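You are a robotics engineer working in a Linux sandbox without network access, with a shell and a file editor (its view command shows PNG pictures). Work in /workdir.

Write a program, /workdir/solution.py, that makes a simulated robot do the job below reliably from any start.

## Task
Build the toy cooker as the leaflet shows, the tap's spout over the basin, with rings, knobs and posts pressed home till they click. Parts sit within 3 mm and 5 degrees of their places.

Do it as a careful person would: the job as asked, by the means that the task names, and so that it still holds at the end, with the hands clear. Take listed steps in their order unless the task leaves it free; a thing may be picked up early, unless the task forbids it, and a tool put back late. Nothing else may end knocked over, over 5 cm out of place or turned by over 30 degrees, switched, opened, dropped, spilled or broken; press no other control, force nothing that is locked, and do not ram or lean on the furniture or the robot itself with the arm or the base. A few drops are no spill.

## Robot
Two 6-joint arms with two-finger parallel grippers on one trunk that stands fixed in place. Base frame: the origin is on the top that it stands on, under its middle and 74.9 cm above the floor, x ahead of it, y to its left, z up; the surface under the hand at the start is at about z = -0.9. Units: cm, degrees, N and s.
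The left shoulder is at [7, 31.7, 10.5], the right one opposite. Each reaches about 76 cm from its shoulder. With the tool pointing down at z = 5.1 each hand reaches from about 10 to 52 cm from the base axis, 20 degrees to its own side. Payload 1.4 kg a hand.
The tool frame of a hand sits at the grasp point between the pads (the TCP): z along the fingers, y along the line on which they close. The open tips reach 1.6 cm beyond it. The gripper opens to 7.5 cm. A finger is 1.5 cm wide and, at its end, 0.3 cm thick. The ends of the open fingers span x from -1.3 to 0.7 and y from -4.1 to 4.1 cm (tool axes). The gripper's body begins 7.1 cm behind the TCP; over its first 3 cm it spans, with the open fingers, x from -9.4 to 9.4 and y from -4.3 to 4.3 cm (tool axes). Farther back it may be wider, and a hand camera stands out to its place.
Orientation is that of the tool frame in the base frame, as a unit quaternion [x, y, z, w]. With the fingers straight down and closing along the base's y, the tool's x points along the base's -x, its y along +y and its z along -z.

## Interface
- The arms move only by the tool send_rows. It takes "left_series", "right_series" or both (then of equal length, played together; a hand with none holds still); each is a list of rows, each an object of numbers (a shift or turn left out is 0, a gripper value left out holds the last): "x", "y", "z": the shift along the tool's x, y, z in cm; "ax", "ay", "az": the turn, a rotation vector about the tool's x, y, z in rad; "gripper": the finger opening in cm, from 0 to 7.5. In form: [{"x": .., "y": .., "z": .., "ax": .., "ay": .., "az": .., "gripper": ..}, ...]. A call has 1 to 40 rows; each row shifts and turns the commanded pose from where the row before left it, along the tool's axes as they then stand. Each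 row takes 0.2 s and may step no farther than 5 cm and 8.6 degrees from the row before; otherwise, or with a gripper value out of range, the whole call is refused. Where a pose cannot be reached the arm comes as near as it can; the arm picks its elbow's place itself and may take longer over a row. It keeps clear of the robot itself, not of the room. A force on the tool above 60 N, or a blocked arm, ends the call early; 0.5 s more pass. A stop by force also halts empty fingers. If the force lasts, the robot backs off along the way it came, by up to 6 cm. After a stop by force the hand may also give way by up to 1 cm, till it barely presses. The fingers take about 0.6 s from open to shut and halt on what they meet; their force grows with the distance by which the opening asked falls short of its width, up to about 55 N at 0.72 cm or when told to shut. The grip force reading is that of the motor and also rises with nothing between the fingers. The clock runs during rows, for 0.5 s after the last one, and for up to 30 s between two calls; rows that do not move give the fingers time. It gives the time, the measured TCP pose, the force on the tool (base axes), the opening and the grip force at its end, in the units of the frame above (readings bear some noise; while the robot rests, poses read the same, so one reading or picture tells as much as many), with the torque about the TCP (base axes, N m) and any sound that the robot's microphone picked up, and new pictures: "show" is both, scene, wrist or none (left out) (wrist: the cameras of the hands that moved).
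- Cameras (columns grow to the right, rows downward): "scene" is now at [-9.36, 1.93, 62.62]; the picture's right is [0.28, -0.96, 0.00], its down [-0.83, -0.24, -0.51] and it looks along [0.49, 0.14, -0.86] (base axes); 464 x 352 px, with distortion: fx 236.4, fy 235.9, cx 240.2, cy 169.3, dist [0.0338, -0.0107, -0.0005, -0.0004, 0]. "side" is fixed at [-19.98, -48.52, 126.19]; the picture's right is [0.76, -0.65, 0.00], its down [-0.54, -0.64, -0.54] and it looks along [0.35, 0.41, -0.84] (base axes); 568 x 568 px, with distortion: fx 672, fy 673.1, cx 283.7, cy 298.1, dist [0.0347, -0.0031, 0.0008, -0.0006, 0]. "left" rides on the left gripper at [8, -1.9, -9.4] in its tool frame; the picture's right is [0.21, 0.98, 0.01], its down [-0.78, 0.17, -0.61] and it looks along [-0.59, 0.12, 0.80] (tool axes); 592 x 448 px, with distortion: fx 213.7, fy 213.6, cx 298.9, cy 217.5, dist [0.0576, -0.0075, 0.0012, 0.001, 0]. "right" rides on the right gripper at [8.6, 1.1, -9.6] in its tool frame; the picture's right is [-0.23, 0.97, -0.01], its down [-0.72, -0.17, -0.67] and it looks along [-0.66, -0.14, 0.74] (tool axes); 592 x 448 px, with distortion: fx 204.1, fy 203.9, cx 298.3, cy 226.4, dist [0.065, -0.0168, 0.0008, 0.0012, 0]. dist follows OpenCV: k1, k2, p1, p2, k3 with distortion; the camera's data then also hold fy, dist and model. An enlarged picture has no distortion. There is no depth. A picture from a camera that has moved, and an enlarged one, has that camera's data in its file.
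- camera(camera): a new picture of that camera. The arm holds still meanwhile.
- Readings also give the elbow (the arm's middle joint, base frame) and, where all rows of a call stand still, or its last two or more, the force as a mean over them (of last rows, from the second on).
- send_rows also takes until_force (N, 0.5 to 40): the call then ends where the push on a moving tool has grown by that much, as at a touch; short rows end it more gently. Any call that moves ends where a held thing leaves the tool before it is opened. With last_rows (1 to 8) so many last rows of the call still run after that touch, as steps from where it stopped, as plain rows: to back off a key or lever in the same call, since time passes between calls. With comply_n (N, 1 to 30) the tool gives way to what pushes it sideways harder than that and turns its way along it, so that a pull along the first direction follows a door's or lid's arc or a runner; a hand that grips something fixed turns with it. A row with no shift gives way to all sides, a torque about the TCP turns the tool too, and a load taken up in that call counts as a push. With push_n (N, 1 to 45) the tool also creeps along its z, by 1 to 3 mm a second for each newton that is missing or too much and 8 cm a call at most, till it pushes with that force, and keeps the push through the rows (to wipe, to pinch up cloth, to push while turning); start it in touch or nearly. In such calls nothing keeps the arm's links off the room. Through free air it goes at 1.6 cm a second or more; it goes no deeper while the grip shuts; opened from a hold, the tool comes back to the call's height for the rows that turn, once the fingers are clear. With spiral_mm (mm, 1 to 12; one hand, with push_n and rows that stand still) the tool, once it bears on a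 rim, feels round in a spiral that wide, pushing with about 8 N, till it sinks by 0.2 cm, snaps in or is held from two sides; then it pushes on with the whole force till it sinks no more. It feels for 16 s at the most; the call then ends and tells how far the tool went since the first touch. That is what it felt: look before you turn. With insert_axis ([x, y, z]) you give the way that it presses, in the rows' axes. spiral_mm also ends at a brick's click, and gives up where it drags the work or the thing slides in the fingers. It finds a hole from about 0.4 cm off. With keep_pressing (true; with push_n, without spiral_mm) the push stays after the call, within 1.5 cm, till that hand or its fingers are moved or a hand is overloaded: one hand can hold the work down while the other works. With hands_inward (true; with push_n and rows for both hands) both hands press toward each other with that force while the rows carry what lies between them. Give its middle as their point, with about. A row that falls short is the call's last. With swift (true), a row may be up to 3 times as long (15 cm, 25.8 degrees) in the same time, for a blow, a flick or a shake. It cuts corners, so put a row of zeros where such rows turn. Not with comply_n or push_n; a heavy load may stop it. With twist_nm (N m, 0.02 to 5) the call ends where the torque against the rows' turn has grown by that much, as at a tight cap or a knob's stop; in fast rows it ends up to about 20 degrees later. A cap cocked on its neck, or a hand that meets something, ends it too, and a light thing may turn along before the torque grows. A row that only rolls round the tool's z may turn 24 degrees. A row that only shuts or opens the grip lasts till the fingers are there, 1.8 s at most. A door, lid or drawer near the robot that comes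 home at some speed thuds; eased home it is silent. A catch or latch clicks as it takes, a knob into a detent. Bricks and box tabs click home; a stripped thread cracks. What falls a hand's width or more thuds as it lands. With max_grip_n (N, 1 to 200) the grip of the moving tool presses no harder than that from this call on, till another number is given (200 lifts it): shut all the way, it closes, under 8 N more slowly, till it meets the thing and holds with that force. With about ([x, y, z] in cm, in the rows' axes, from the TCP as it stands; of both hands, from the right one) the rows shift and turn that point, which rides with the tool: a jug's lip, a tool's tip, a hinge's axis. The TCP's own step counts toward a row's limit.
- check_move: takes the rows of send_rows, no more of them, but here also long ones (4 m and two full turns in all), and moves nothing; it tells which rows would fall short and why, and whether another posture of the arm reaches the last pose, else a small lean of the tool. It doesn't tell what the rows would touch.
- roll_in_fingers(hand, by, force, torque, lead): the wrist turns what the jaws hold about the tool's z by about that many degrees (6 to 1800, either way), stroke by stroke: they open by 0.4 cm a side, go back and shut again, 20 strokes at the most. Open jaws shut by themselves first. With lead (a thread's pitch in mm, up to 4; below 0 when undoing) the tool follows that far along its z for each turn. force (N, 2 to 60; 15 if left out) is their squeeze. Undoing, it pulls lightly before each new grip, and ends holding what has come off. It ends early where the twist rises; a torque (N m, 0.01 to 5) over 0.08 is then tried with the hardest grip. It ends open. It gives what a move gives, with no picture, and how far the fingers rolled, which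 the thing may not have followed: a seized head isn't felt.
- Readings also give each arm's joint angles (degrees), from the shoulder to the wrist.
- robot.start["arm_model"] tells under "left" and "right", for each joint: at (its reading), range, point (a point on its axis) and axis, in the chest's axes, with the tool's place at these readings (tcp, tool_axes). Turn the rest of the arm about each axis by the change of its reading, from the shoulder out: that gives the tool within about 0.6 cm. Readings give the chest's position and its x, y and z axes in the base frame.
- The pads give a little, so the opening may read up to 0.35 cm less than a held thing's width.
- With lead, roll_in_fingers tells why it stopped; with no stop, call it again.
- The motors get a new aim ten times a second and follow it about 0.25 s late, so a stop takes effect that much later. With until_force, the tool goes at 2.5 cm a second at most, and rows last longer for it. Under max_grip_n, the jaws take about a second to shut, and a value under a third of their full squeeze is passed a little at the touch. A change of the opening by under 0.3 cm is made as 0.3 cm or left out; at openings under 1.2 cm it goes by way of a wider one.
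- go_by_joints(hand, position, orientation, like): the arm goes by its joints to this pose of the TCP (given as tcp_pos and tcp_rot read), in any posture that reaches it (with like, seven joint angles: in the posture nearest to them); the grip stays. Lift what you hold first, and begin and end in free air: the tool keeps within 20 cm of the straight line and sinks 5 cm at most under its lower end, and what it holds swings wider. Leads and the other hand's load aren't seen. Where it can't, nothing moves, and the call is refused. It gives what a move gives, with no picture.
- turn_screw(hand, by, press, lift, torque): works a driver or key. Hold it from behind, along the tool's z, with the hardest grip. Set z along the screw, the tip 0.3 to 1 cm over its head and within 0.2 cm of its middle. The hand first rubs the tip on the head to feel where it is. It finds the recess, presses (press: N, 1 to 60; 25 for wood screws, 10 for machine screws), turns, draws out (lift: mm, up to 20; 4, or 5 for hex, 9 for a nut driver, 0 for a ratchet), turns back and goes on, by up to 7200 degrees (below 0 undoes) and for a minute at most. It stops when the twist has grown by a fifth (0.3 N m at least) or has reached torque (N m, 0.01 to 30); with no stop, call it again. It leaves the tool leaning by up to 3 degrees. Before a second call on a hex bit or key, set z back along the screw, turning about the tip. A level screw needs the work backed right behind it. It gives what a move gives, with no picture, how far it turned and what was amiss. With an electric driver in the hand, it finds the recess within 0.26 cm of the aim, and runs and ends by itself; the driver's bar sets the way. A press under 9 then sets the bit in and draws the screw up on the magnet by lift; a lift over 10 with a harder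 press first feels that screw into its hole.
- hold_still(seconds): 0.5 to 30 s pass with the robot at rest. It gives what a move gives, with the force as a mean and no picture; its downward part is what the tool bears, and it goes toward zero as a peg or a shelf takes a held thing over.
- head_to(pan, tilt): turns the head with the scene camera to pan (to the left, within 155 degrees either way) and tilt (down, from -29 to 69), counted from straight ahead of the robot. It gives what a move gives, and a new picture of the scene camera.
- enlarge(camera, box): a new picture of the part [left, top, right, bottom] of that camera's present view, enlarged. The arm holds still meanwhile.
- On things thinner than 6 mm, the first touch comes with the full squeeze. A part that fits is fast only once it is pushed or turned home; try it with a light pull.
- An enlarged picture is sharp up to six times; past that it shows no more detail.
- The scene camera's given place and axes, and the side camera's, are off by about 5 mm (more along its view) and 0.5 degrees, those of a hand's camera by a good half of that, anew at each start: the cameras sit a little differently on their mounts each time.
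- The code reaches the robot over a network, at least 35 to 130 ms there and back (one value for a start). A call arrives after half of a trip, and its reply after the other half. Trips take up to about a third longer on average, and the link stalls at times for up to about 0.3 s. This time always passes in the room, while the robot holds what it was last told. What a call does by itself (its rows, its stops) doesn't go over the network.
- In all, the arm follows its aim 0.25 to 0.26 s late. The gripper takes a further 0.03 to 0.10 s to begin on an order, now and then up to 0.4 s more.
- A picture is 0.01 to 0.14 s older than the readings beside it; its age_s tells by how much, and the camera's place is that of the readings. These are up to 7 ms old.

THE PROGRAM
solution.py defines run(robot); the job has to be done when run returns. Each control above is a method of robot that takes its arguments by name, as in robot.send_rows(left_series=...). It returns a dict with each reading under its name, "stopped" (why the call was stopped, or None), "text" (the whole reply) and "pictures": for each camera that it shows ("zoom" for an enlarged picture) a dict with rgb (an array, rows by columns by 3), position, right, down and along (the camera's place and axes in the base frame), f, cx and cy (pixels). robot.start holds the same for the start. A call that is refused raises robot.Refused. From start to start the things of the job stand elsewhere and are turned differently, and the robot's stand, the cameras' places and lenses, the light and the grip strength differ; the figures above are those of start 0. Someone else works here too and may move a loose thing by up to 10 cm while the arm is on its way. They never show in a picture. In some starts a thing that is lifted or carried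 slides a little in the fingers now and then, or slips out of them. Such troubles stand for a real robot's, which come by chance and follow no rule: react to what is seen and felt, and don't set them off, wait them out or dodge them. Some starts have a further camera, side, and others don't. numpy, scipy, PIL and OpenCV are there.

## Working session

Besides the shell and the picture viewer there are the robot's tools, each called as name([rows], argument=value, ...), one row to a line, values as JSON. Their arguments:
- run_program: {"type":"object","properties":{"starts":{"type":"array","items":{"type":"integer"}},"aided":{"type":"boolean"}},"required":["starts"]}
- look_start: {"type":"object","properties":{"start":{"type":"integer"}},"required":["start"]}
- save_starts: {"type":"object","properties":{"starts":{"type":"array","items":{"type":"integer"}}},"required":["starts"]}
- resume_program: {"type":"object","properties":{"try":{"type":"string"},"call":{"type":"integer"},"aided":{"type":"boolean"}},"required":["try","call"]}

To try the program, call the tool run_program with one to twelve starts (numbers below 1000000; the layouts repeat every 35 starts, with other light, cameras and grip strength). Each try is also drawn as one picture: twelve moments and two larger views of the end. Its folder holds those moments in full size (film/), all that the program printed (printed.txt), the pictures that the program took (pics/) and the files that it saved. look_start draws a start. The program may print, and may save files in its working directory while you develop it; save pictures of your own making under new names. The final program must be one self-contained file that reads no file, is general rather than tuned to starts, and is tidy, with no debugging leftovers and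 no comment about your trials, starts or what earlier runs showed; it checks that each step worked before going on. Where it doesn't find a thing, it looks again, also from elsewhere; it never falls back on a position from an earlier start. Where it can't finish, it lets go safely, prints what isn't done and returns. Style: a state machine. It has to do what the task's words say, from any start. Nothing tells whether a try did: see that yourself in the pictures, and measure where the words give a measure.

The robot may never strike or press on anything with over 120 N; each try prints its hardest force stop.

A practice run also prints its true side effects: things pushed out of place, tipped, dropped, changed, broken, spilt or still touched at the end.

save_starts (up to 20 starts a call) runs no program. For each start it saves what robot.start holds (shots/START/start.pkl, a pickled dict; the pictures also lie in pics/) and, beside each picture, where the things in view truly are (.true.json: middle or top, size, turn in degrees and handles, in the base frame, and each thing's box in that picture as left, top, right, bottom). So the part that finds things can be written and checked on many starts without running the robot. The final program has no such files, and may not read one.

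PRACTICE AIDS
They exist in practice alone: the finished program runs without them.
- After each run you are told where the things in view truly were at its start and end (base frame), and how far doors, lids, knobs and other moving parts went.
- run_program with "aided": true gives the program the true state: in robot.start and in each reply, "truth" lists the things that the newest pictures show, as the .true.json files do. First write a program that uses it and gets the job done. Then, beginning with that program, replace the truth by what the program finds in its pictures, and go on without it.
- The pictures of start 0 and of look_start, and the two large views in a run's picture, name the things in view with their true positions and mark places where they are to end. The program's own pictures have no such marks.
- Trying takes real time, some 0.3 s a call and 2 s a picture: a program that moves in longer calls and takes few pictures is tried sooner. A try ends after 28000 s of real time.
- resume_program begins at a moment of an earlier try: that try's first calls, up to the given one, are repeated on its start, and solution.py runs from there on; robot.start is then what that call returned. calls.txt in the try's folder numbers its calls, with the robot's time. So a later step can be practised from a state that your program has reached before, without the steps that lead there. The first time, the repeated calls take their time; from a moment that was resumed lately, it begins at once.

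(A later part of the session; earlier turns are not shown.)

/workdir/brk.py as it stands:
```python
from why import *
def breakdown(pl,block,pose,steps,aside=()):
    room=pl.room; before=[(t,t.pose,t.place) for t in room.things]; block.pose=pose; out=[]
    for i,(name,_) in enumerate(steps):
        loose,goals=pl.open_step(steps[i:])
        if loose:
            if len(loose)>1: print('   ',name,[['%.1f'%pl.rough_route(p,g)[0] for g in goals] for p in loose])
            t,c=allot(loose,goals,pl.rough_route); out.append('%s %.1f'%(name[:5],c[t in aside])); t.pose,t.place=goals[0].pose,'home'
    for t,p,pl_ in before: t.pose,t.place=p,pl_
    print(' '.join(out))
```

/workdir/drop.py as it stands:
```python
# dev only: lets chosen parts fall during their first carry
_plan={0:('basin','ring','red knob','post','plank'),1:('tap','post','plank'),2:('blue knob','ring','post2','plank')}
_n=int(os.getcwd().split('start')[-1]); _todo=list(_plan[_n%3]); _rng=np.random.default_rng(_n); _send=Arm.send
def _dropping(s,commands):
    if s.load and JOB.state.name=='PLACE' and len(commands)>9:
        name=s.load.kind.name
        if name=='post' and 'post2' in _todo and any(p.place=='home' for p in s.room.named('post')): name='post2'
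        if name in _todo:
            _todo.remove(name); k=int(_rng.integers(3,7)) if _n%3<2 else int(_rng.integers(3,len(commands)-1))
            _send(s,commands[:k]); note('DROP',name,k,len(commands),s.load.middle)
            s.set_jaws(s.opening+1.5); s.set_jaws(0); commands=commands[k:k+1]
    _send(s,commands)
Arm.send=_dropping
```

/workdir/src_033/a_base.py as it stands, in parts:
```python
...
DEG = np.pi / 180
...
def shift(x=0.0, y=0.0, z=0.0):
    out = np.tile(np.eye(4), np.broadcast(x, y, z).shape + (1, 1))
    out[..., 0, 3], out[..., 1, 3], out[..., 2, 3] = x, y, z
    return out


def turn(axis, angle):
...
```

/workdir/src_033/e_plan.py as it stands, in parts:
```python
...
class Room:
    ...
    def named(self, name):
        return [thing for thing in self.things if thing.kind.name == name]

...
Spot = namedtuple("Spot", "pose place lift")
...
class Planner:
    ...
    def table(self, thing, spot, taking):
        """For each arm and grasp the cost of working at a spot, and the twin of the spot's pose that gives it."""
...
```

run_program(starts=[178,180,183,187,191,192,196,200,201,202,206,197], aided=true)

```text
start 178: the program ran to its end; ended at 1228 s after 841 calls; force stops 0; side effects: none; picture: runs/034_start178/film.png
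truly, at the start (base frame, cm): toy cooker block middle [30.8, -3.1, 3.3], turned 3.0 degrees; toy sink basin middle [16.0, -48.4, 0.8], turned 16.0 degrees; toy tap middle [28.1, 17.4, 0.4], turned 4.0 degrees; tiled back board middle [45.1, 25.8, 5.3], turned 114.0 degrees; red toy plank middle [54.1, -43.4, 0.3], turned 146.0 degrees; toy hob ring middle [45.1, -21.0, 0.3], turned -19.0 degrees; toy hob ring middle [22.2, -39.2, 0.3], turned 148.0 degrees; red toy knob middle [35.5, -23.9, 0.5], turned -23.0 degrees; red toy knob middle [51.6, -19.2, 0.5], turned 157.0 degrees; blue toy knob middle [31.3, -34.6, 0.5], turned -85.0 degrees; grooved post middle [37.5, 31.6, 7.2], turned 114.0 degrees; grooved post middle [44.4, 16.2, 7.2], turned -71.0 degrees; parts rest middle [43.0, 24.8, 0.6], turned -66.0 degrees; ball of twine middle [58.6, 56.9, 3.3], turned -39.0 degrees; leaflet middle [67.9, 0.1, 12.3], turned -79.0 degrees; pencil case middle [73.1, -55.9, 2.5], turned -104.0 degrees
truly, at the end (base frame, cm): toy cooker block middle [30.8, -3.1, 3.3], turned 3.0 degrees; toy sink basin middle [37.8, -3.4, 5.5], turned 108.0 degrees; toy tap middle [37.6, -0.2, 7.6], turned 3.0 degrees; tiled back board middle [45.1, 25.8, 5.3], turned 114.0 degrees; red toy plank middle [54.1, -43.4, 0.3], turned 146.0 degrees; toy hob ring middle [28.8, -2.9, 6.7], turned -31.0 degrees; toy hob ring middle [22.0, -3.3, 6.7], turned -119.0 degrees; red toy knob middle [22.4, -9.6, 7.0], turned 41.0 degrees; red toy knob middle [29.1, -9.2, 7.0], turned 175.0 degrees; blue toy knob middle [38.1, -8.7, 7.0], turned 22.0 degrees; grooved post middle [29.5, 17.7, 0.7], turned 26.0 degrees; grooved post middle [18.7, 3.1, 10.9], turned -177.0 degrees
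place: the tap has slipped out of the fingers
place: the post has slipped out of the fingers
nudge: the post lay out of reach
nudge: the post lay out of reach
nudge: the post lay out of reach
nudge: the post lay out of reach
nudge: the post lay out of reach
nudge: the post lay out of reach
take: the post is not where it was
take: the post is not where it was
Not put in: post, board, plank

start 180: the program ran to its end; ended at 1084 s after 613 calls; force stops 0; side effects: none; picture: runs/034_start180/film.png
truly, at the start (base frame, cm): toy cooker block middle [20.3, -5.2, 3.3], turned -89.0 degrees; toy sink basin middle [11.9, -42.9, 1.0], turned 26.0 degrees; toy tap middle [40.3, 11.3, 0.6], turned -134.0 degrees; tiled back board middle [32.9, 30.7, 5.2], turned 100.0 degrees; red toy plank middle [49.7, -39.2, 0.5], turned 79.0 degrees; toy hob ring middle [29.8, -34.3, 0.5], turned 163.0 degrees; toy hob ring middle [45.4, -6.4, 0.5], turned -173.0 degrees; red toy knob middle [24.5, -23.9, 0.7], turned 58.0 degrees; blue toy knob middle [39.4, -8.1, 0.7], turned 7.0 degrees; grooved post middle [27.4, 37.8, 7.0], turned 100.0 degrees; grooved post middle [30.0, 22.2, 7.0], turned 100.0 degrees; parts rest middle [30.7, 30.3, 0.8], turned -80.0 degrees; leaflet middle [61.7, 3.3, 13.8], turned -78.0 degrees; pencil case middle [68.6, -51.2, 3.0], turned -146.0 degrees; ball of twine middle [64.8, 58.5, 3.2], turned -24.0 degrees
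truly, at the end (base frame, cm): toy cooker block middle [20.3, -5.2, 3.3], turned -89.0 degrees; toy sink basin middle [19.8, -11.7, 5.3], turned 98.0 degrees; toy tap middle [22.8, -11.6, 7.3], turned -89.0 degrees; tiled back board middle [32.9, 30.7, 5.2], turned 100.0 degrees; red toy plank middle [49.7, -39.2, 0.5], turned 79.0 degrees; toy hob ring middle [20.5, -3.3, 6.5], turned -130.0 degrees; toy hob ring middle [20.4, 3.0, 6.5], turned -142.0 degrees; red toy knob middle [14.6, 2.9, 6.7], turned -136.0 degrees; red toy knob middle [18.5, -22.6, 0.7], turned 124.0 degrees; blue toy knob middle [39.4, -8.1, 0.7], turned 7.0 degrees; grooved post middle [27.4, 37.8, 7.0], turned 100.0 degrees; grooved post middle [30.0, 22.2, 7.0], turned 100.0 degrees
place: the basin has slipped out of the fingers
place: the ring has slipped out of the fingers
take: the ring has moved
place: the red knob has slipped out of the fingers
nudge: the red knob lay out of reach
nudge: the red knob lay out of reach
nudge: the red knob lay out of reach
nudge: the red knob lay out of reach
nudge: the red knob lay out of reach
nudge: the red knob lay out of reach
nudge: the red knob lay out of reach
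nudge: the red knob lay out of reach
Not put in: red knob, blue knob, post, post, board, plank

start 183: the program ran to its end; ended at 1172 s after 636 calls; force stops 0; side effects: none; picture: runs/034_start183/film.png
truly, at the start (base frame, cm): toy cooker block middle [28.2, 15.3, 3.4], turned 89.0 degrees; toy sink basin middle [30.9, -31.1, 0.8], turned -21.0 degrees; toy tap middle [40.4, 44.0, 0.8], turned 72.0 degrees; tiled back board middle [29.2, 44.5, 5.4], turned 54.0 degrees; red toy plank middle [52.6, -27.8, 0.3], turned -73.0 degrees; toy hob ring middle [34.8, -4.1, 0.3], turned -134.0 degrees; toy hob ring middle [46.0, -3.8, 0.3], turned -152.0 degrees; red toy knob middle [27.1, -4.2, 0.5], turned 125.0 degrees; red toy knob middle [46.9, 6.4, 0.5], turned -12.0 degrees; blue toy knob middle [18.1, -17.8, 0.5], turned -58.0 degrees; grooved post middle [30.4, 54.2, 7.4], turned 54.0 degrees; grooved post middle [20.4, 40.2, 7.4], turned 54.0 degrees; parts rest middle [27.2, 45.9, 0.6], turned -126.0 degrees; pencil case middle [69.1, -43.3, 2.5], turned -138.0 degrees
truly, at the end (base frame, cm): toy cooker block middle [28.2, 15.3, 3.4], turned 89.0 degrees; toy sink basin middle [29.0, 22.3, 5.6], turned 57.0 degrees; toy tap middle [25.8, 22.4, 7.7], turned 89.0 degrees; tiled back board middle [29.2, 44.5, 5.4], turned 54.0 degrees; red toy plank middle [52.6, -27.8, 0.3], turned -73.0 degrees; toy hob ring middle [27.9, 13.2, 6.9], turned -166.0 degrees; toy hob ring middle [27.7, 6.3, 6.9], turned 131.0 degrees; red toy knob middle [17.6, -9.4, 0.5], turned -120.0 degrees; red toy knob middle [34.1, 6.2, 7.1], turned -31.0 degrees; blue toy knob middle [18.1, -17.8, 0.5], turned -58.0 degrees; grooved post middle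 [30.4, 54.2, 7.4], turned 54.0 degrees; grooved post middle [20.4, 40.2, 7.4], turned 54.0 degrees
place: the basin has slipped out of the fingers
place: the ring has slipped out of the fingers
place: the red knob has slipped out of the fingers
nudge: the red knob lay out of reach
nudge: the red knob lay out of reach
nudge: the red knob lay out of reach
nudge: the red knob lay out of reach
nudge: the red knob lay out of reach
nudge: the red knob lay out of reach
nudge: the red knob lay out of reach
nudge: the red knob lay out of reach
Not put in: red knob, blue knob, post, post, board, plank

start 187: the program ran to its end; ended at 1303 s after 893 calls; force stops 0; side effects: none; picture: runs/034_start187/film.png
truly, at the start (base frame, cm): toy cooker block middle [30.3, -4.2, 2.9], turned 79.0 degrees; toy sink basin middle [32.6, -30.8, 0.4], turned -171.0 degrees; toy tap middle [16.6, 23.7, 0.0], turned 116.0 degrees; tiled back board middle [41.6, 27.1, 4.9], turned 93.0 degrees; red toy plank middle [39.9, -46.5, -0.1], turned 73.0 degrees; toy hob ring middle [23.5, -35.3, -0.1], turned -13.0 degrees; toy hob ring middle [15.4, -53.0, -0.1], turned -151.0 degrees; red toy knob middle [21.3, -43.2, 0.1], turned -25.0 degrees; red toy knob middle [17.1, -22.5, 0.1], turned -119.0 degrees; blue toy knob middle [44.6, -11.2, 0.1], turned -42.0 degrees; grooved post middle [36.3, 35.2, 6.8], turned 93.0 degrees; grooved post middle [37.3, 18.5, 6.8], turned 93.0 degrees; parts rest middle [39.0, 27.0, 0.2], turned -87.0 degrees; leaflet middle [62.4, -16.5, 12.0], turned -99.0 degrees; pencil case middle [53.3, -66.2, 2.4], turned -115.0 degrees; ball of twine middle [77.9, 39.2, 2.6], turned -56.0 degrees
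truly, at the end (base frame, cm): toy cooker block middle [30.3, -4.2, 2.9], turned 78.0 degrees; toy sink basin middle [32.2, 2.5, 5.1], turned -121.0 degrees; toy tap middle [29.2, 3.0, 7.1], turned 79.0 degrees; tiled back board middle [23.6, -2.8, 10.7], turned 78.0 degrees; red toy plank middle [23.6, -2.9, 16.7], turned -102.0 degrees; toy hob ring middle [29.6, -6.1, 6.3], turned 51.0 degrees; toy hob ring middle [28.3, -12.6, 6.3], turned -42.0 degrees; red toy knob middle [34.4, -13.9, 6.5], turned 53.0 degrees; red toy knob middle [35.7, -7.3, 6.5], turned -100.0 degrees; blue toy knob middle [37.5, 1.4, 6.5], turned -72.0 degrees; grooved post middle [21.3, -14.2, 10.4], turned -101.0 degrees; grooved post middle [26.0, 8.6, 10.4], turned -101.0 degrees
place: the tap has slipped out of the fingers
take: the ring has moved
place: the post has slipped out of the fingers
nudge: the post lay out of reach
nudge: the post lay out of reach
nudge: the post lay out of reach
place: the plank has slipped out of the fingers
The cooker is built.

start 191: the program ran to its end; ended at 1176 s after 783 calls; force stops 0; side effects: none; picture: runs/034_start191/film.png
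truly, at the start (base frame, cm): toy cooker block middle [30.9, 11.8, 3.6], turned -2.0 degrees; toy sink basin middle [23.2, -15.9, 1.0], turned 134.0 degrees; toy tap middle [59.1, 28.1, 0.6], turned -49.0 degrees; tiled back board middle [41.4, 39.4, 5.5], turned 58.0 degrees; red toy plank middle [32.4, -39.5, 0.5], turned -106.0 degrees; toy hob ring middle [13.8, -8.3, 0.5], turned 37.0 degrees; toy hob ring middle [35.7, -6.4, 0.5], turned 163.0 degrees; red toy knob middle [46.3, -22.7, 0.7], turned -85.0 degrees; red toy knob middle [25.7, -29.5, 0.7], turned -165.0 degrees; blue toy knob middle [32.9, -21.2, 0.7], turned -107.0 degrees; grooved post middle [42.1, 49.1, 7.5], turned 58.0 degrees; grooved post middle [32.9, 34.7, 7.5], turned 60.0 degrees; parts rest middle [39.4, 40.7, 0.8], turned -122.0 degrees; leaflet middle [55.0, 0.1, 12.0], turned -107.0 degrees; pencil case middle [57.2, -59.5, 2.8], turned -92.0 degrees
truly, at the end (base frame, cm): toy cooker block middle [30.9, 11.8, 3.6], turned -2.0 degrees; toy sink basin middle [38.0, 11.0, 5.7], turned 177.0 degrees; toy tap middle [38.0, 14.2, 7.9], turned -2.0 degrees; tiled back board middle [41.4, 39.4, 5.5], turned 58.0 degrees; red toy plank middle [31.1, -39.0, 0.5], turned -98.0 degrees; toy hob ring middle [22.0, 12.4, 7.0], turned 81.0 degrees; toy hob ring middle [28.9, 12.2, 7.0], turned -134.0 degrees; red toy knob middle [21.9, 6.0, 7.3], turned -86.0 degrees; red toy knob middle [28.7, 5.8, 7.3], turned -91.0 degrees; blue toy knob middle [37.8, 5.6, 7.3], turned -126.0 degrees; grooved post middle [44.2, 49.7, 2.8], turned -24.0 degrees; grooved post middle [19.2, 19.1, 11.2], turned -2.0 degrees
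place: the ring has slipped out of the fingers
place: the blue knob has slipped out of the fingers
nudge: the blue knob lay out of reach
place: the post has slipped out of the fingers
nudge: the post lay out of reach
nudge: the post lay out of reach
nudge: the post lay out of reach
nudge: the post lay out of reach
nudge: the post lay out of reach
nudge: the post lay out of reach
nudge: the post lay out of reach
Not put in: post, board, plank

start 192: the program ran to its end; ended at 1384 s after 776 calls; force stops 0; side effects: none; picture: runs/034_start192/film.png
truly, at the start (base frame, cm): toy cooker block middle [29.0, -17.6, 3.3], turned 174.0 degrees; toy sink basin middle [26.1, -77.1, 0.9], turned -69.0 degrees; toy tap middle [37.9, 0.6, 0.5], turned 95.0 degrees; tiled back board middle [26.9, 7.1, 5.1], turned 108.0 degrees; red toy plank middle [46.0, -56.1, 0.5], turned -85.0 degrees; toy hob ring middle [25.8, -50.8, 0.4], turned -11.0 degrees; toy hob ring middle [52.9, -59.1, 0.4], turned -159.0 degrees; red toy knob middle [44.0, -29.7, 0.6], turned 12.0 degrees; red toy knob middle [22.7, -32.9, 0.6], turned -100.0 degrees; blue toy knob middle [12.3, -57.4, 0.6], turned 39.0 degrees; grooved post middle [20.3, 13.3, 6.9], turned 108.0 degrees; grooved post middle [25.3, -1.8, 6.9], turned 108.0 degrees; ball of twine middle [51.4, 29.4, 3.1], turned -92.0 degrees; leaflet middle [60.1, -23.0, 12.3], turned -69.0 degrees; parts rest middle [24.8, 6.4, 0.7], turned -72.0 degrees
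truly, at the end (base frame, cm): toy cooker block middle [29.0, -17.6, 3.3], turned 174.0 degrees; toy sink basin middle [22.5, -16.4, 5.3], turned 112.0 degrees; toy tap middle [22.2, -19.3, 7.3], turned 173.0 degrees; tiled back board middle [26.9, 7.1, 5.1], turned 108.0 degrees; red toy plank middle [46.0, -56.1, 0.5], turned -85.0 degrees; toy hob ring middle [37.1, -18.7, 6.5], turned 13.0 degrees; toy hob ring middle [30.8, -18.1, 6.5], turned -120.0 degrees; red toy knob middle [37.7, -12.9, 6.7], turned 65.0 degrees; red toy knob middle [37.3, -66.0, 0.6], turned -179.0 degrees; blue toy knob middle [12.3, -57.4, 0.6], turned 39.0 degrees; grooved post middle [20.3, 13.3, 6.9], turned 108.0 degrees; grooved post middle [25.3, -1.8, 6.9], turned 108.0 degrees
place: the basin has slipped out of the fingers
take: the tap is not where it was
place: the ring has slipped out of the fingers
place: the red knob has slipped out of the fingers
nudge: the red knob lay out of reach
nudge: the red knob lay out of reach
nudge: the red knob lay out of reach
nudge: the red knob lay out of reach
nudge: the red knob lay out of reach
nudge: the red knob lay out of reach
nudge: the red knob lay out of reach
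nudge: the red knob lay out of reach
Not put in: red knob, blue knob, post, post, board, plank

start 196: the program ran to its end; ended at 1582 s after 1138 calls; force stops 0; side effects: none; picture: runs/034_start196/film.png
truly, at the start (base frame, cm): toy cooker block middle [27.8, 6.9, 3.2], turned 10.0 degrees; toy sink basin middle [15.8, -20.9, 0.8], turned -52.0 degrees; toy tap middle [27.9, 60.3, 0.3], turned -5.0 degrees; tiled back board middle [30.6, 43.0, 5.0], turned -89.0 degrees; red toy plank middle [44.9, -14.5, 0.3], turned -80.0 degrees; toy hob ring middle [23.0, -33.3, 0.2], turned 158.0 degrees; toy hob ring middle [11.5, -9.4, 0.2], turned 171.0 degrees; red toy knob middle [52.1, -11.0, 0.5], turned -47.0 degrees; red toy knob middle [30.4, -6.2, 0.5], turned 154.0 degrees; blue toy knob middle [39.6, -25.9, 0.5], turned 167.0 degrees; grooved post middle [26.1, 50.9, 6.8], turned -89.0 degrees; grooved post middle [26.4, 35.0, 6.8], turned -89.0 degrees; leaflet middle [56.4, 27.2, 12.0], turned -70.0 degrees; parts rest middle [28.3, 43.0, 0.6], turned -89.0 degrees; pencil case middle [71.2, -35.5, 2.4], turned -94.0 degrees
truly, at the end (base frame, cm): toy cooker block middle [27.8, 6.9, 3.2], turned 10.0 degrees; toy sink basin middle [34.4, 7.5, 5.2], turned -132.0 degrees; toy tap middle [33.8, 10.5, 7.1], turned 10.0 degrees; tiled back board middle [31.0, 43.0, 5.0], turned -89.0 degrees; red toy plank middle [44.9, -14.5, 0.3], turned -80.0 degrees; toy hob ring middle [19.6, 5.7, 6.3], turned -99.0 degrees; toy hob ring middle [25.9, 6.9, 6.3], turned -149.0 degrees; red toy knob middle [20.7, -0.1, 6.6], turned 8.0 degrees; red toy knob middle [27.0, 1.1, 6.6], turned 164.0 degrees; blue toy knob middle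 [35.3, 2.6, 6.6], turned -94.0 degrees; grooved post middle [15.8, 11.3, 10.3], turned -170.0 degrees; grooved post middle [49.0, 0.0, 1.2], turned -75.0 degrees
place: the tap has slipped out of the fingers
place: the post has slipped out of the fingers
place: the post does not go in
place: the post does not go in
nudge: the post lay out of reach
nudge: the post lay out of reach
nudge: the post lay out of reach
nudge: the post lay out of reach
nudge: the post lay out of reach
nudge: the post lay out of reach
Not put in: post, board, plank

start 200: the program ran to its end; ended at 1400 s after 758 calls; force stops 0; side effects: none; picture: runs/034_start200/film.png
truly, at the start (base frame, cm): toy cooker block middle [17.7, -2.6, 3.3], turned -84.0 degrees; toy sink basin middle [45.2, -7.8, 0.8], turned -175.0 degrees; toy tap middle [33.3, 1.5, 0.4], turned 53.0 degrees; tiled back board middle [45.8, 25.9, 5.2], turned 76.0 degrees; red toy plank middle [42.8, -47.9, 0.3], turned 11.0 degrees; toy hob ring middle [15.9, -41.5, 0.3], turned -28.0 degrees; toy hob ring middle [28.5, -19.2, 0.3], turned -22.0 degrees; red toy knob middle [28.2, -35.3, 0.5], turned 146.0 degrees; red toy knob middle [21.3, -45.7, 0.5], turned -138.0 degrees; blue toy knob middle [27.7, -28.1, 0.5], turned 31.0 degrees; grooved post middle [43.5, 35.1, 7.1], turned 76.0 degrees; grooved post middle [39.4, 19.0, 7.1], turned 76.0 degrees; parts rest middle [43.6, 26.5, 0.6], turned -104.0 degrees; leaflet middle [64.2, -2.7, 12.3], turned -100.0 degrees; pencil case middle [58.3, -64.2, 2.4], turned -73.0 degrees
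truly, at the end (base frame, cm): toy cooker block middle [17.7, -2.6, 3.3], turned -84.0 degrees; toy sink basin middle [17.8, -9.6, 5.4], turned -156.0 degrees; toy tap middle [20.9, -9.2, 7.5], turned -84.0 degrees; tiled back board middle [45.8, 25.9, 5.2], turned 76.0 degrees; red toy plank middle [42.8, -47.9, 0.3], turned 11.0 degrees; toy hob ring middle [17.2, 6.0, 6.7], turned 68.0 degrees; toy hob ring middle [17.8, -0.7, 6.7], turned -77.0 degrees; red toy knob middle [11.7, -1.3, 6.9], turned -58.0 degrees; red toy knob middle [11.0, 5.4, 6.9], turned 18.0 degrees; blue toy knob middle [20.3, -13.9, 6.9], turned 35.0 degrees; grooved post middle [43.5, 35.1, 7.1], turned 76.0 degrees; grooved post middle [39.4, 19.0, 7.1], turned 76.0 degrees
place: the ring has slipped out of the fingers
place: the blue knob has slipped out of the fingers
choose: the blue knob is not to be found
choose: the blue knob is not to be found
choose: the blue knob is not to be found
choose: the blue knob is not to be found
choose: the blue knob is not to be found
choose: the blue knob is not to be found
choose: the blue knob is not to be found
Not put in: blue knob, post, post, board, plank

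start 201: the program ran to its end; ended at 819 s after 315 calls; force stops 0; side effects: none; picture: runs/034_start201/film.png
truly, at the start (base frame, cm): toy cooker block middle [21.0, -11.8, 3.6], turned -78.0 degrees; toy sink basin middle [47.8, -44.3, 1.1], turned 89.0 degrees; toy tap middle [17.5, 14.5, 0.6], turned 161.0 degrees; tiled back board middle [38.9, 12.5, 5.5], turned 99.0 degrees; red toy plank middle [58.2, -36.3, 0.6], turned -90.0 degrees; toy hob ring middle [20.3, -43.9, 0.5], turned -68.0 degrees; toy hob ring middle [33.0, -57.5, 0.5], turned -133.0 degrees; red toy knob middle [17.9, -33.7, 0.8], turned -36.0 degrees; red toy knob middle [40.5, -41.2, 0.8], turned 172.0 degrees; blue toy knob middle [39.8, -26.7, 0.8], turned 11.0 degrees; grooved post middle [33.1, 20.2, 7.5], turned 99.0 degrees; grooved post middle [35.7, 3.5, 7.5], turned 99.0 degrees; parts rest middle [36.6, 12.2, 0.9], turned -81.0 degrees; leaflet middle [58.5, 8.5, 12.2], turned -88.0 degrees; ball of twine middle [62.4, 50.6, 3.2], turned -71.0 degrees
truly, at the end (base frame, cm): 
place: the basin has slipped out of the fingers
nudge: the basin lay out of reach
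nudge: the basin lay out of reach
nudge: the basin lay out of reach
nudge: the basin lay out of reach
nudge: the basin lay out of reach
nudge: the basin lay out of reach
nudge: the basin lay out of reach
Not put in: basin, tap, ring, ring, red knob, red knob, blue knob, post, post, board, plank

start 202: the program ran to its end; ended at 1094 s after 759 calls; force stops 0; side effects: none; picture: runs/034_start202/film.png
truly, at the start (base frame, cm): toy cooker block middle [34.0, 19.1, 2.8], turned 169.0 degrees; toy sink basin middle [21.8, -22.1, 0.4], turned -152.0 degrees; toy tap middle [47.8, 44.7, -0.1], turned -66.0 degrees; tiled back board middle [32.3, 51.6, 4.7], turned 103.0 degrees; red toy plank middle [38.6, -17.5, -0.1], turned -98.0 degrees; toy hob ring middle [9.7, 10.3, -0.2], turned -32.0 degrees; toy hob ring middle [49.0, -16.6, -0.2], turned -118.0 degrees; red toy knob middle [25.6, 4.4, 0.1], turned 31.0 degrees; red toy knob middle [39.7, 2.2, 0.1], turned 155.0 degrees; blue toy knob middle [29.4, -2.1, 0.1], turned 72.0 degrees; grooved post middle [26.0, 58.6, 6.6], turned 103.0 degrees; grooved post middle [29.8, 42.5, 6.6], turned -77.0 degrees; pencil case middle [53.4, -40.1, 1.9], turned -130.0 degrees; parts rest middle [30.0, 51.1, 0.2], turned -77.0 degrees; leaflet middle [64.9, 8.4, 12.3], turned -94.0 degrees
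truly, at the end (base frame, cm): toy cooker block middle [34.0, 19.1, 2.8], turned 169.0 degrees; toy sink basin middle [27.4, 20.9, 4.9], turned -102.0 degrees; toy tap middle [26.9, 17.9, 7.0], turned 169.0 degrees; tiled back board middle [32.3, 51.6, 4.7], turned 103.0 degrees; red toy plank middle [38.6, -17.5, -0.1], turned -98.0 degrees; toy hob ring middle [42.4, 17.2, 6.2], turned 3.0 degrees; toy hob ring middle [35.9, 18.5, 6.2], turned -98.0 degrees; red toy knob middle [37.0, 24.5, 6.4], turned 111.0 degrees; red toy knob middle [43.5, 23.3, 6.4], turned -141.0 degrees; blue toy knob middle [28.4, 26.1, 6.4], turned -178.0 degrees; grooved post middle [17.8, 71.6, 0.0], turned -146.0 degrees; grooved post middle [44.0, 10.4, 10.2], turned 169.0 degrees
place: the tap has slipped out of the fingers
place: the post has slipped out of the fingers
take: the post is not where it was
nudge: the post lay out of reach
nudge: the post lay out of reach
nudge: the post lay out of reach
nudge: the post lay out of reach
nudge: the post lay out of reach
nudge: the post lay out of reach
nudge: the post lay out of reach
Not put in: post, board, plank

start 206: the program ran to its end; ended at 1122 s after 664 calls; force stops 0; side effects: none; picture: runs/034_start206/film.png
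truly, at the start (base frame, cm): toy cooker block middle [17.8, 6.8, 3.5], turned 88.0 degrees; toy sink basin middle [39.8, -5.1, 1.1], turned 112.0 degrees; toy tap middle [42.9, 35.3, 0.6], turned 91.0 degrees; tiled back board middle [26.9, 43.1, 5.4], turned 65.0 degrees; red toy plank middle [42.9, -26.9, 0.6], turned 88.0 degrees; toy hob ring middle [51.7, -5.3, 0.5], turned -12.0 degrees; toy hob ring middle [35.8, 8.0, 0.5], turned 87.0 degrees; red toy knob middle [54.5, -12.0, 0.8], turned 177.0 degrees; red toy knob middle [18.2, -22.9, 0.8], turned -19.0 degrees; blue toy knob middle [33.8, -32.7, 0.8], turned 157.0 degrees; grooved post middle [26.4, 52.4, 7.2], turned 62.0 degrees; grooved post middle [19.5, 37.6, 7.2], turned 67.0 degrees; parts rest middle [24.8, 44.1, 0.9], turned -115.0 degrees; leaflet middle [63.0, 21.6, 13.3], turned -86.0 degrees; pencil case middle [63.8, -41.5, 3.0], turned -79.0 degrees
truly, at the end (base frame, cm): toy cooker block middle [17.8, 6.8, 3.5], turned 88.0 degrees; toy sink basin middle [18.6, 13.5, 5.6], turned 155.0 degrees; toy tap middle [15.6, 13.6, 7.6], turned 88.0 degrees; tiled back board middle [26.9, 43.1, 5.4], turned 65.0 degrees; red toy plank middle [42.9, -26.9, 0.6], turned 88.0 degrees; toy hob ring middle [17.2, -1.6, 6.8], turned 51.0 degrees; toy hob ring middle [17.5, 4.9, 6.8], turned 40.0 degrees; red toy knob middle [23.5, 4.7, 7.0], turned 176.0 degrees; red toy knob middle [23.3, -1.8, 7.0], turned 10.0 degrees; blue toy knob middle [27.5, 10.5, 1.1], turned -57.0 degrees; grooved post middle [26.4, 52.4, 7.2], turned 62.0 degrees; grooved post middle [19.5, 37.6, 7.2], turned 67.0 degrees
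place: the ring has slipped out of the fingers
place: the blue knob has slipped out of the fingers
choose: the blue knob is not to be found
nudge: the blue knob lay out of reach
nudge: the blue knob lay out of reach
choose: the blue knob is not to be found
choose: the blue knob is not to be found
choose: the blue knob is not to be found
choose: the blue knob is not to be found
Not put in: blue knob, post, post, board, plank

start 197: the program ran to its end; ended at 1873 s after 1261 calls; force stops 0; side effects: none; picture: runs/034_start197/film.png
truly, at the start (base frame, cm): toy cooker block middle [23.5, 4.6, 3.0], turned -78.0 degrees; toy sink basin middle [54.7, -22.4, 0.4], turned -128.0 degrees; toy tap middle [41.4, 16.5, -0.1], turned -156.0 degrees; tiled back board middle [43.5, 37.7, 5.0], turned 92.0 degrees; red toy plank middle [45.6, -17.2, -0.1], turned -79.0 degrees; toy hob ring middle [16.1, -26.3, -0.2], turned -11.0 degrees; toy hob ring middle [41.9, 5.7, -0.2], turned -89.0 degrees; red toy knob middle [38.7, -30.7, 0.1], turned 68.0 degrees; red toy knob middle [3.1, -8.8, 0.1], turned -13.0 degrees; blue toy knob middle [27.5, -29.7, 0.1], turned 68.0 degrees; grooved post middle [38.4, 46.2, 7.0], turned 92.0 degrees; grooved post middle [39.2, 28.7, 7.0], turned 92.0 degrees; parts rest middle [41.0, 37.6, 0.2], turned -88.0 degrees; leaflet middle [62.0, 7.1, 12.3], turned -81.0 degrees; pencil case middle [63.7, -50.0, 2.1], turned -144.0 degrees; ball of twine middle [57.7, 63.4, 2.5], turned -16.0 degrees
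truly, at the end (base frame, cm): toy cooker block middle [23.5, 4.6, 3.0], turned -78.0 degrees; toy sink basin middle [24.3, -2.6, 5.2], turned -49.0 degrees; toy tap middle [27.6, -1.9, 7.4], turned -78.0 degrees; tiled back board middle [43.5, 37.7, 5.0], turned 92.0 degrees; red toy plank middle [45.6, -17.2, -0.1], turned -79.0 degrees; toy hob ring middle [31.8, -38.9, -0.2], turned -86.0 degrees; toy hob ring middle [25.1, 13.6, 7.0], turned -105.0 degrees; red toy knob middle [38.7, -30.7, 0.1], turned 68.0 degrees; red toy knob middle [3.1, -8.8, 0.1], turned -13.0 degrees; blue toy knob middle [27.5, -29.7, 0.1], turned 68.0 degrees; grooved post middle [38.4, 46.2, 7.0], turned 92.0 degrees; grooved post middle [39.2, 28.7, 7.0], turned 92.0 degrees
take: stopped in row 7 (right hand): the held thing left the tool; the commanded pose is now the measured 
place: the ring has slipped out of the fingers
place: the ring does not go in
place: the ring does not go in
survey: stopped in row 8 (right hand): the held thing left the tool; the commanded pose is now the measured 
place: the ring does not go in
place: the ring does not go in
place: the ring does not go in
place: the ring does not go in
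Not put in: ring, ring, red knob, red knob, blue knob, post, post, board, plank
```

```bash
cd /workdir; for s in 180 183 192 201 206 178 202 196 191 197; do echo "== $s"; awk '/DROP/{d=$0; n=0; buf=""} /FOUND|CHOSE|TROUBLE/{ if(n++<7) buf=buf"\n"$0} END{print d buf}' runs/034_start$s/notes.txt | grep -v slipped | cut -c1-90; done; grep -B6 -m1 "left the tool" runs/034_start197/notes.txt | cut -c1-110; grep -m3 CHOSE runs/034_start197/notes.txt
```

```text
== 180
[503 75] DROP red knob 5 32 [ 24.02 -21.49  11.38]
[523 77] FOUND red knob [ 17.36 -22.32] 0.53 [-0. -0. -1.]
[524 104] CHOSE red knob 2.0 right 0 home tilt 0
[571 123] TROUBLE the red knob lay out of reach
[576 124] FOUND red knob [ 17.37 -22.33] 0.72 [ 0. -0. -1.]
[577 140] TROUBLE the red knob lay out of reach
[582 141] FOUND red knob [ 17.38 -22.33] 0.71 [ 0. -0. -1.]
== 183
[372 173] DROP red knob 6 12 [31.21  0.16 12.05]
[391 175] FOUND red knob [31.18 -3.06] 0.52 [-0. -0. -1.]
[392 202] CHOSE red knob 2.3 left 2 home tilt 16
[453 220] TROUBLE the red knob lay out of reach
[471 223] FOUND red knob [22.66 -3.05] 0.52 [-0. -0. -1.]
[480 239] TROUBLE the red knob lay out of reach
[498 241] FOUND red knob [13.96 -3.08] 0.50 [-0. -0. -1.]
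== 192
[517 80] DROP red knob 3 16 [ 23.52 -32.69   7.27]
[537 82] FOUND red knob [ 28.1 -35.8] 0.53 [-0. -0. -1.]
[538 109] CHOSE red knob 2.0 right 0 home tilt 0
[599 127] TROUBLE the red knob lay out of reach
[617 129] FOUND red knob [ 24.26 -36.05] 0.55 [-0. -0. -1.]
[624 144] TROUBLE the red knob lay out of reach
[642 146] FOUND red knob [ 30.73 -41.57] 0.53 [-0. -0. -1.]
== 201
[123 37] DROP basin 4 20 [ 45.81 -38.71   6.73]
[145 39] FOUND basin [ 37.57 -37.5 ] 0.52 [-0.  0. -1.]
[152 197] TROUBLE the basin lay out of reach
[173 199] FOUND basin [ 44.77 -35.43] 0.51 [ 0.  0. -1.]
[181 338] TROUBLE the basin lay out of reach
[202 340] FOUND basin [ 35.85 -35.23] 0.51 [ 0.  0. -1.]
[209 495] TROUBLE the basin lay out of reach
== 206
[519 89] DROP blue knob 22 27 [31.59  7.17 11.38]
[590 95] TROUBLE the blue knob is not to be found
[614 97] FOUND blue knob [28.57 10.26] 0.52 [-1. -0.  0.]
[618 99] TROUBLE the blue knob lay out of reach
[640 101] FOUND blue knob [28.48 10.27] 0.39 [-1. -0.  0.]
[644 103] TROUBLE the blue knob lay out of reach
[649 104] TROUBLE the blue knob is not to be found
== 178
[639 75] DROP post 6 29 [37.56 25.57 13.82]
[656 78] FOUND post [62.27 59.32] 0.56 [-0.  1.  0.]
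[658 78] CHOSE post 1.1 left 49 home tilt 18
[750 85] TROUBLE the post lay out of reach
[755 86] FOUND post [62.24 59.31] 0.55 [-0.  1.  0.]
[757 87] TROUBLE the post lay out of reach
[765 89] FOUND post [27.38 23.09] 0.87 [-1.  0.  0.]
== 202
[603 72] DROP post 4 12 [20.98 61.19 10.49]
[623 75] FOUND post [ 24.86 -54.24] 0.47 [-0.  0.  1.]
[625 77] CHOSE post 1.8 left 7 home tilt 18
[689 82] CHOSE post 4.5 right 52 home tilt 25
[693 83] TROUBLE the post is not where it was
[715 86] FOUND post [ 3.97 88.24] 0.59 [ 0.  1. -0.]
[717 86] TROUBLE the post lay out of reach
== 196
[553 76] DROP post 6 22 [27.07 28.35 13.84]
[570 78] FOUND post [33.96 27.67] 0.85 [-0.  1.  0.]
[571 82] CHOSE post 1.2 left 49 home tilt 18
[629 88] CHOSE post 7.2 left 83 home tilt 45
[845 99] TROUBLE the post does not go in
[1074 108] TROUBLE the post does not go in
[1107 111] FOUND post [60.58 72.95] 0.62 [0. 1. 0.]
== 191
[685 116] DROP post2 6 24 [43.5  54.04 17.88]
[704 119] FOUND post [ 5.65 81.04] 0.55 [-0.  1.  0.]
[706 119] TROUBLE the post lay out of reach
[717 121] FOUND post [ 5.63 80.95] 0.55 [-0.  1.  0.]
[719 122] TROUBLE the post lay out of reach
[728 124] FOUND post [ 5.64 81.  ] 0.56 [-0.  1.  0.]
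[730 124] TROUBLE the post lay out of reach
== 197
[416 131] DROP ring 13 15 [22.5  13.01 11.73]
[512 139] CHOSE ring 3.6 right 7 home tilt 10
[595 144] TROUBLE the ring does not go in
[770 162] CHOSE ring 3.0 right 2 home tilt 16
[850 166] TROUBLE the ring does not go in
[857 166] TROUBLE stopped in row 8 (right hand): the held thing left the tool; the command
[870 166] FOUND ring [ 29.   -17.25] 0.77 [-0. -0.  1.]
[86 69] CHOSE basin 1.8 right 2 home tilt 16
[86 69] == TAKE
[89 69] locate basin q 0.80 c 1.00 [ 0.1  -0.01 -0.11  0.    0.    0.  ] ['0.80']
[93 69] locate basin q 0.76 c 0.92 [ 0.01 -0.02  0.02  0.    0.    0.  ] ['0.76']
[96 69] at grasp [-0.04 -0.01 -0.02  0.01  0.04  0.07]
[97 69] width 5.62 5.75 [-0.06  0.03  0.1   0.21  0.04 -0.1 ]
[98 69] STOPPED stopped in row 7 (right hand): the held thing left the tool; the commanded pose is now the mea
[86 69] CHOSE basin 1.8 right 2 home tilt 16
[112 104] CHOSE basin 2.1 right 3 home tilt 24
[226 112] CHOSE tap 15.2 left 61 table tilt 93
```

```bash
cd /workdir && sed -n 270,312p src/c_vision.py; grep -n "def colour_match" -A14 src/c_vision.py; grep -n "skirt" src/*.py | cut -c1-150; ./py <<'E'
from brk import *
R=Run('034_start180'); j=R.job(571); room=j.room; pl=j.planner
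t=[x for x in room.named('red knob')+sum(room.missing,[]) if x.place=='table'][0]; k=t.kind
tilts=(0, 8, 16, 24, 32, 40, 46, -10, -20, -30, -36,55, 70, 90, 110, 125, 135, 150, 180, -45, -55, -70, -90, -110, -125, -135, -150)
for name,lie in zip(('up','side','down'),k.lies):
    ok=np.full(len(tilts),np.inf)
    for x in (25,35,45,52):
        for yaw in range(0,360,30) if name=='side' else [0]:
            ok=np.minimum(ok,pl.table(t,Spot(shift(x,-32,room.table)@turn(Z,yaw*DEG)@lie,'table',2),True).costs.min(0))
    print(name,{a:round(c,1) for a,c in zip(tilts,ok) if c<99})
E
```

```text
                misses.append(offsets / noise)
                weights.append(clear)
                owners += [thing] * len(points)
            rows, misses, weights = np.vstack(rows), np.concatenate(misses), np.concatenate(weights)
            step = 0 * self.values
            for slack in np.array([3, 2, 1.3, 1]) * max(2 * 0.7 ** i, 0.8):
                trust = weights / (1 + ((misses - rows @ step) / slack) ** 2) ** 2
                self.knowledge = 0.4 * rows.T @ (trust[:, None] * rows)
                pull = 0.4 * rows.T @ (trust * misses) - self.values
                step = np.linalg.solve(self.knowledge + np.eye(len(step)), pull)
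            self.adopt(self.values + step)
        met = weights * np.exp(-(misses - rows @ step) ** 2 / 2)
        across = np.concatenate([np.zeros(0, bool)] + [sight[-1] for sight in sights])
        for thing in self.things:
            own = np.array([owner is thing for owner in owners], bool)
            self.matches[thing], self.ends[thing] = met[own], met[own & across]
        return self

    def quality(self, thing):
        """The share of a thing's outline in view that lies on edges; small where little shows or its ends are off."""
        share = self.matches[thing].sum() / (len(self.matches[thing]) + 8)
        ends = (self.ends[thing].sum() + 3 * share) / (len(self.ends[thing]) + 3)
        return min(share, 2 * ends) / thing.kind.contrast

    def shows(self, thing):
        """Whether enough of a thing is in view to tell anything about it."""
        return len(self.matches[thing]) >= 30

    def colour(self, thing):
        return max(colour_match(picture, thing.kind, inverse(picture.pose) @ thing.pose) for picture in self.pictures)

    def merit(self, thing):
        """The quality; for the tap, whose outline fits many things, less amid its own colour or at another thing."""
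        if thing.kind.name != "tap" or thing.place == "socket":
            return self.quality(thing)
        picture = self.pictures[0]
        rings = np.sqrt(np.linspace(0.01, 2, 40))[:, None, None] * halo(picture.pose[:3, 3] - thing.middle, 70)
        pixels = picture.pixels(thing.middle + thing.kind.radius * rings.reshape(-1, 3))
        pale = lookup(picture.colour("grey") * np.pad(~picture.covered(self.others[1:], 0.5), 1), pixels)
        own = pale @ lookup(np.pad(picture.covered([thing], 0.1), 1), pixels) / (pale.sum() + 1)
        apart = all(box_distance(carry(inverse(other.pose) @ thing.pose, thing.kind.skin), other.kind.boxes).min() > 0.3
                    for other in self.others[1:])
        return self.quality(thing) * (0.7 * ramp(own, 0.25, 0.6) + 0.3 * ramp(own, 0.78, 0.95)) * (0.65, 1)[apart]
157:def colour_match(picture, kind, seen, colours=None):
158-    """How well the colours on and round a part suit it at the poses seen[...] in the camera's frame."""
159-    colours, middle = picture.colour(kind.colour) if colours is None else colours, carry(seen, kind.middle[None])
160-    inside = lookup(colours, picture.project(carry(seen, kind.skin))).mean(-1)
161-    around = carry(seen, kind.skirt) if kind.large else middle + 1.1 * kind.radius * halo(middle[..., 0, :])
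162-    return inside - lookup(colours, picture.project(around)).sum(-1) / max(around.shape[-2], 1)
163-
164-
165-# ---------------------------------------------------------------- fitting outlines to pictures
166-
167-class Play:
168-    """How things or cameras may be off together: the spreads of shifts along, and turns about, a frame's axes."""
169-
170-    def __init__(self, members, frame, shifts, degrees):
171-        self.members, self.frame = members, frame
src/b_parts.py:46:        self.skirt = np.zeros((0, 3))                   # points beside a large thing that do not have its colour
src/b_parts.py:317:    kind.skirt = np.vstack([grid(np.linspace(-0.5, 0.5, 10), [-0.07], [1]),
src/c_vision.py:161:    around = carry(seen, kind.skirt) if kind.large else middle + 1.1 * kind.radius * halo(middle[..., 0, :])
up {0: np.float64(1.1), 8: np.float64(1.1), 16: np.float64(1.1), 24: np.float64(1.1), 32: np.float64(1.1), 40: np.float64(1.1), 46: np.float64(1.1), -10: np.float64(1.1), -20: np.float64(1.2), -30: np.float64(1.8), -36: np.float64(2.8)}
side {55: np.float64(1.1), 70: np.float64(0.8), 90: np.float64(0.5), 110: np.float64(0.7), 125: np.float64(0.8), 135: np.float64(0.8), -45: np.float64(1.0), -55: np.float64(0.9), -70: np.float64(0.7), -90: np.float64(0.5), -110: np.float64(0.8), -125: np.float64(1.2)}
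down {150: np.float64(3.4), 180: np.float64(0.9), -135: np.float64(1.3), -150: np.float64(1.1)}
```

```bash
cd /workdir && awk '{n=substr($1,2)+0} n>=629&&n<=700' runs/034_start196/notes.txt | grep -v -E "==|review" | awk '!/enter/{if(l)print l; l=""; print} /enter/{l=$0}' | cut -c1-150 | head -24; awk '{n=substr($1,2)+0} n>=765' runs/034_start178/notes.txt | grep -E "FOUND|CHOSE|TROUBLE|locate" | cut -c1-120; ls runs/034_start196/ov | grep -E "^6[345]"; ls runs/034_start178/ov | tail -3
```

```text
[629 88] CHOSE post 7.2 left 83 home tilt 45
[634 89] locate post q 0.69 c 1.00 [ 0.23 -0.13 -0.04  0.    0.    0.04] ['0.69']
[639 89] locate post q 0.53 c 1.00 [0.16 0.03 0.06 0.   0.   0.02] ['0.53']
[640 89] at grasp [-0.01 -0.01  0.02 -0.12  0.25 -0.17]
[641 89] width 2.16 2.25 [-0.   -0.    0.03 -0.04  0.25  0.11]
[648 90] measure q 0.87 0.57 n 242 315 blk [ 0.03 -0.01 -0.01 -0.06 -0.03  0.07] part [-0.01 -0.    0.11  0.13  0.16  0.26]
[648 90] measure q 0.87 0.57 n 242 315 blk [ 0.04 -0.01 -0.01 -0.06 -0.03  0.07] part [-0.01 -0.    0.12  0.12  0.18  0.26]
[652 91] measure q 0.80 0.59 n 239 319 blk [ 0.02  0.02 -0.01 -0.03 -0.02  0.03] part [-0.    0.02  0.02  0.16 -0.09  0.29]
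[652 91] measure q 0.80 0.59 n 239 319 blk [ 0.02  0.02 -0.01 -0.03 -0.02  0.03] part [-0.    0.02  0.02  0.16 -0.09  0.28]
[663 91]   enter [ 0.04  0.01 -0.61 -0.07 -0.2   0.08] 0.27 [0.7 0.8 0.4]
[663 91]   lower [ 0.04  0.01  1.45 -0.07 -0.2   0.08] 0.27 [0.7 0.8 0.4]
[664 91]   lower [-0.03 -0.11  1.35 -0.59  0.03  0.04] 0.96 [-2.5  1.5  4.1]
[665 91]   lower [-0.02 -0.14  1.33 -1.6  -0.03  0.29] 1.72 [-2.8  3.7  6.5]
[666 91]   push 6 [-0.5  4.8  6.5] [0.26, 0.08, -0.16] 0 22 2.0
[667 91]   push 12 [-2.2  1.   9.9] [-0.07, -0.03, -0.02] 0 22 7.7
[668 91]   push 18 [ 0.7  1.5 19.9] [0.1, 0.0, -0.01] 0 22 16.1
[669 91]   push 24 [ 0.3  1.4 22.2] [-0.08, 0.0, -0.02] 0 22 20.5
[674 92] measure q 0.77 0.61 n 240 292 blk [-0.03 -0.05  0.01 -0.01  0.06 -0.17] part [ 0.02 -0.03  0.02 -0.02  0.2  -0.17]
[684 93] measure q 0.80 0.66 n 257 493 blk [ 0.03  0.04 -0.01 -0.03 -0.05  0.05] part [-0.03 -0.03 -0.02  0.14 -0.17 -0.11]
[694 93]   enter [ 0.01 -0.03 -0.68 -0.31  0.13  0.22] 0.12 [1.4 0.2 1.4]
[694 93]   lower [ 0.   -0.03  1.38 -0.31  0.13  0.22] 0.12 [1.4 0.2 1.4]
[695 93]   lower [-0.05 -0.14  1.35 -0.89  0.1   0.15] 0.89 [-0.1  0.9  4.9]
[696 93]   lower [-0.03 -0.22  1.33 -1.61 -0.23  0.04] 1.65 [-0.8  3.5  7.1]
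[697 93]   push 6 [-3.9  2.4  4.6] [0.28, 0.12, -0.04] 0 22 0.8
[765 89] FOUND post [27.38 23.09] 0.87 [-1.  0.  0.]
[774 91] TROUBLE the post lay out of reach
[789 93] FOUND post [62.63 59.81] 0.56 [-0.  1.  0.]
[790 93] TROUBLE the post lay out of reach
[797 95] FOUND post [62.84 58.3 ] 0.56 [-0.  1.  0.]
[799 96] TROUBLE the post lay out of reach
[804 97] FOUND post [62.91 58.38] 0.56 [-0.  1.  0.]
[806 97] TROUBLE the post lay out of reach
[814 99] FOUND post [ 59.05 -73.93] 0.67 [-0.  0.  1.]
[815 101] CHOSE post 7.5 right 67 home tilt 66
[819 101] locate post q 0.24 c 0.88 [-0.47  0.04 -0.06  0.    0.   -1.82] ['0.24']
[819 101] locate post q 0.25 c 0.88 [-0.73  0.33 -0.02  0.    0.   -1.55] ['0.25']
[819 102] locate post q 0.25 c 0.88 [-0.48  0.04 -0.06  0.    0.   -1.18] ['0.25']
[819 102] TROUBLE the post is not where it was
[833 103] FOUND post [ 59.84 -74.39] 0.73 [ 0. -0.  1.]
[834 105] CHOSE post 10.6 right 66 home tilt 66
[838 105] locate post q 0.25 c 0.88 [-1.07  0.15 -0.08  0.   -0.   -0.42] ['0.25']
[838 105] locate post q 0.28 c 0.88 [-1.36  0.65 -0.06  0.   -0.   -0.8 ] ['0.28']
[838 105] locate post q 0.19 c 0.81 [-0.68 -0.53  0.02  0.   -0.    1.38] ['0.19']
[838 105] TROUBLE the post is not where it was
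632_locate_0.jpg
632_locate_1.jpg
638_locate_0.jpg
638_locate_1.jpg
645_measure1_0.jpg
645_measure1_1.jpg
645_measure1_2.jpg
645_measure4_0.jpg
645_measure4_1.jpg
645_measure4_2.jpg
650_measure1_0.jpg
650_measure1_1.jpg
650_measure1_2.jpg
650_measure4_0.jpg
650_measure4_1.jpg
650_measure4_2.jpg
818_locate_1.jpg
837_locate_0.jpg
837_locate_1.jpg
```

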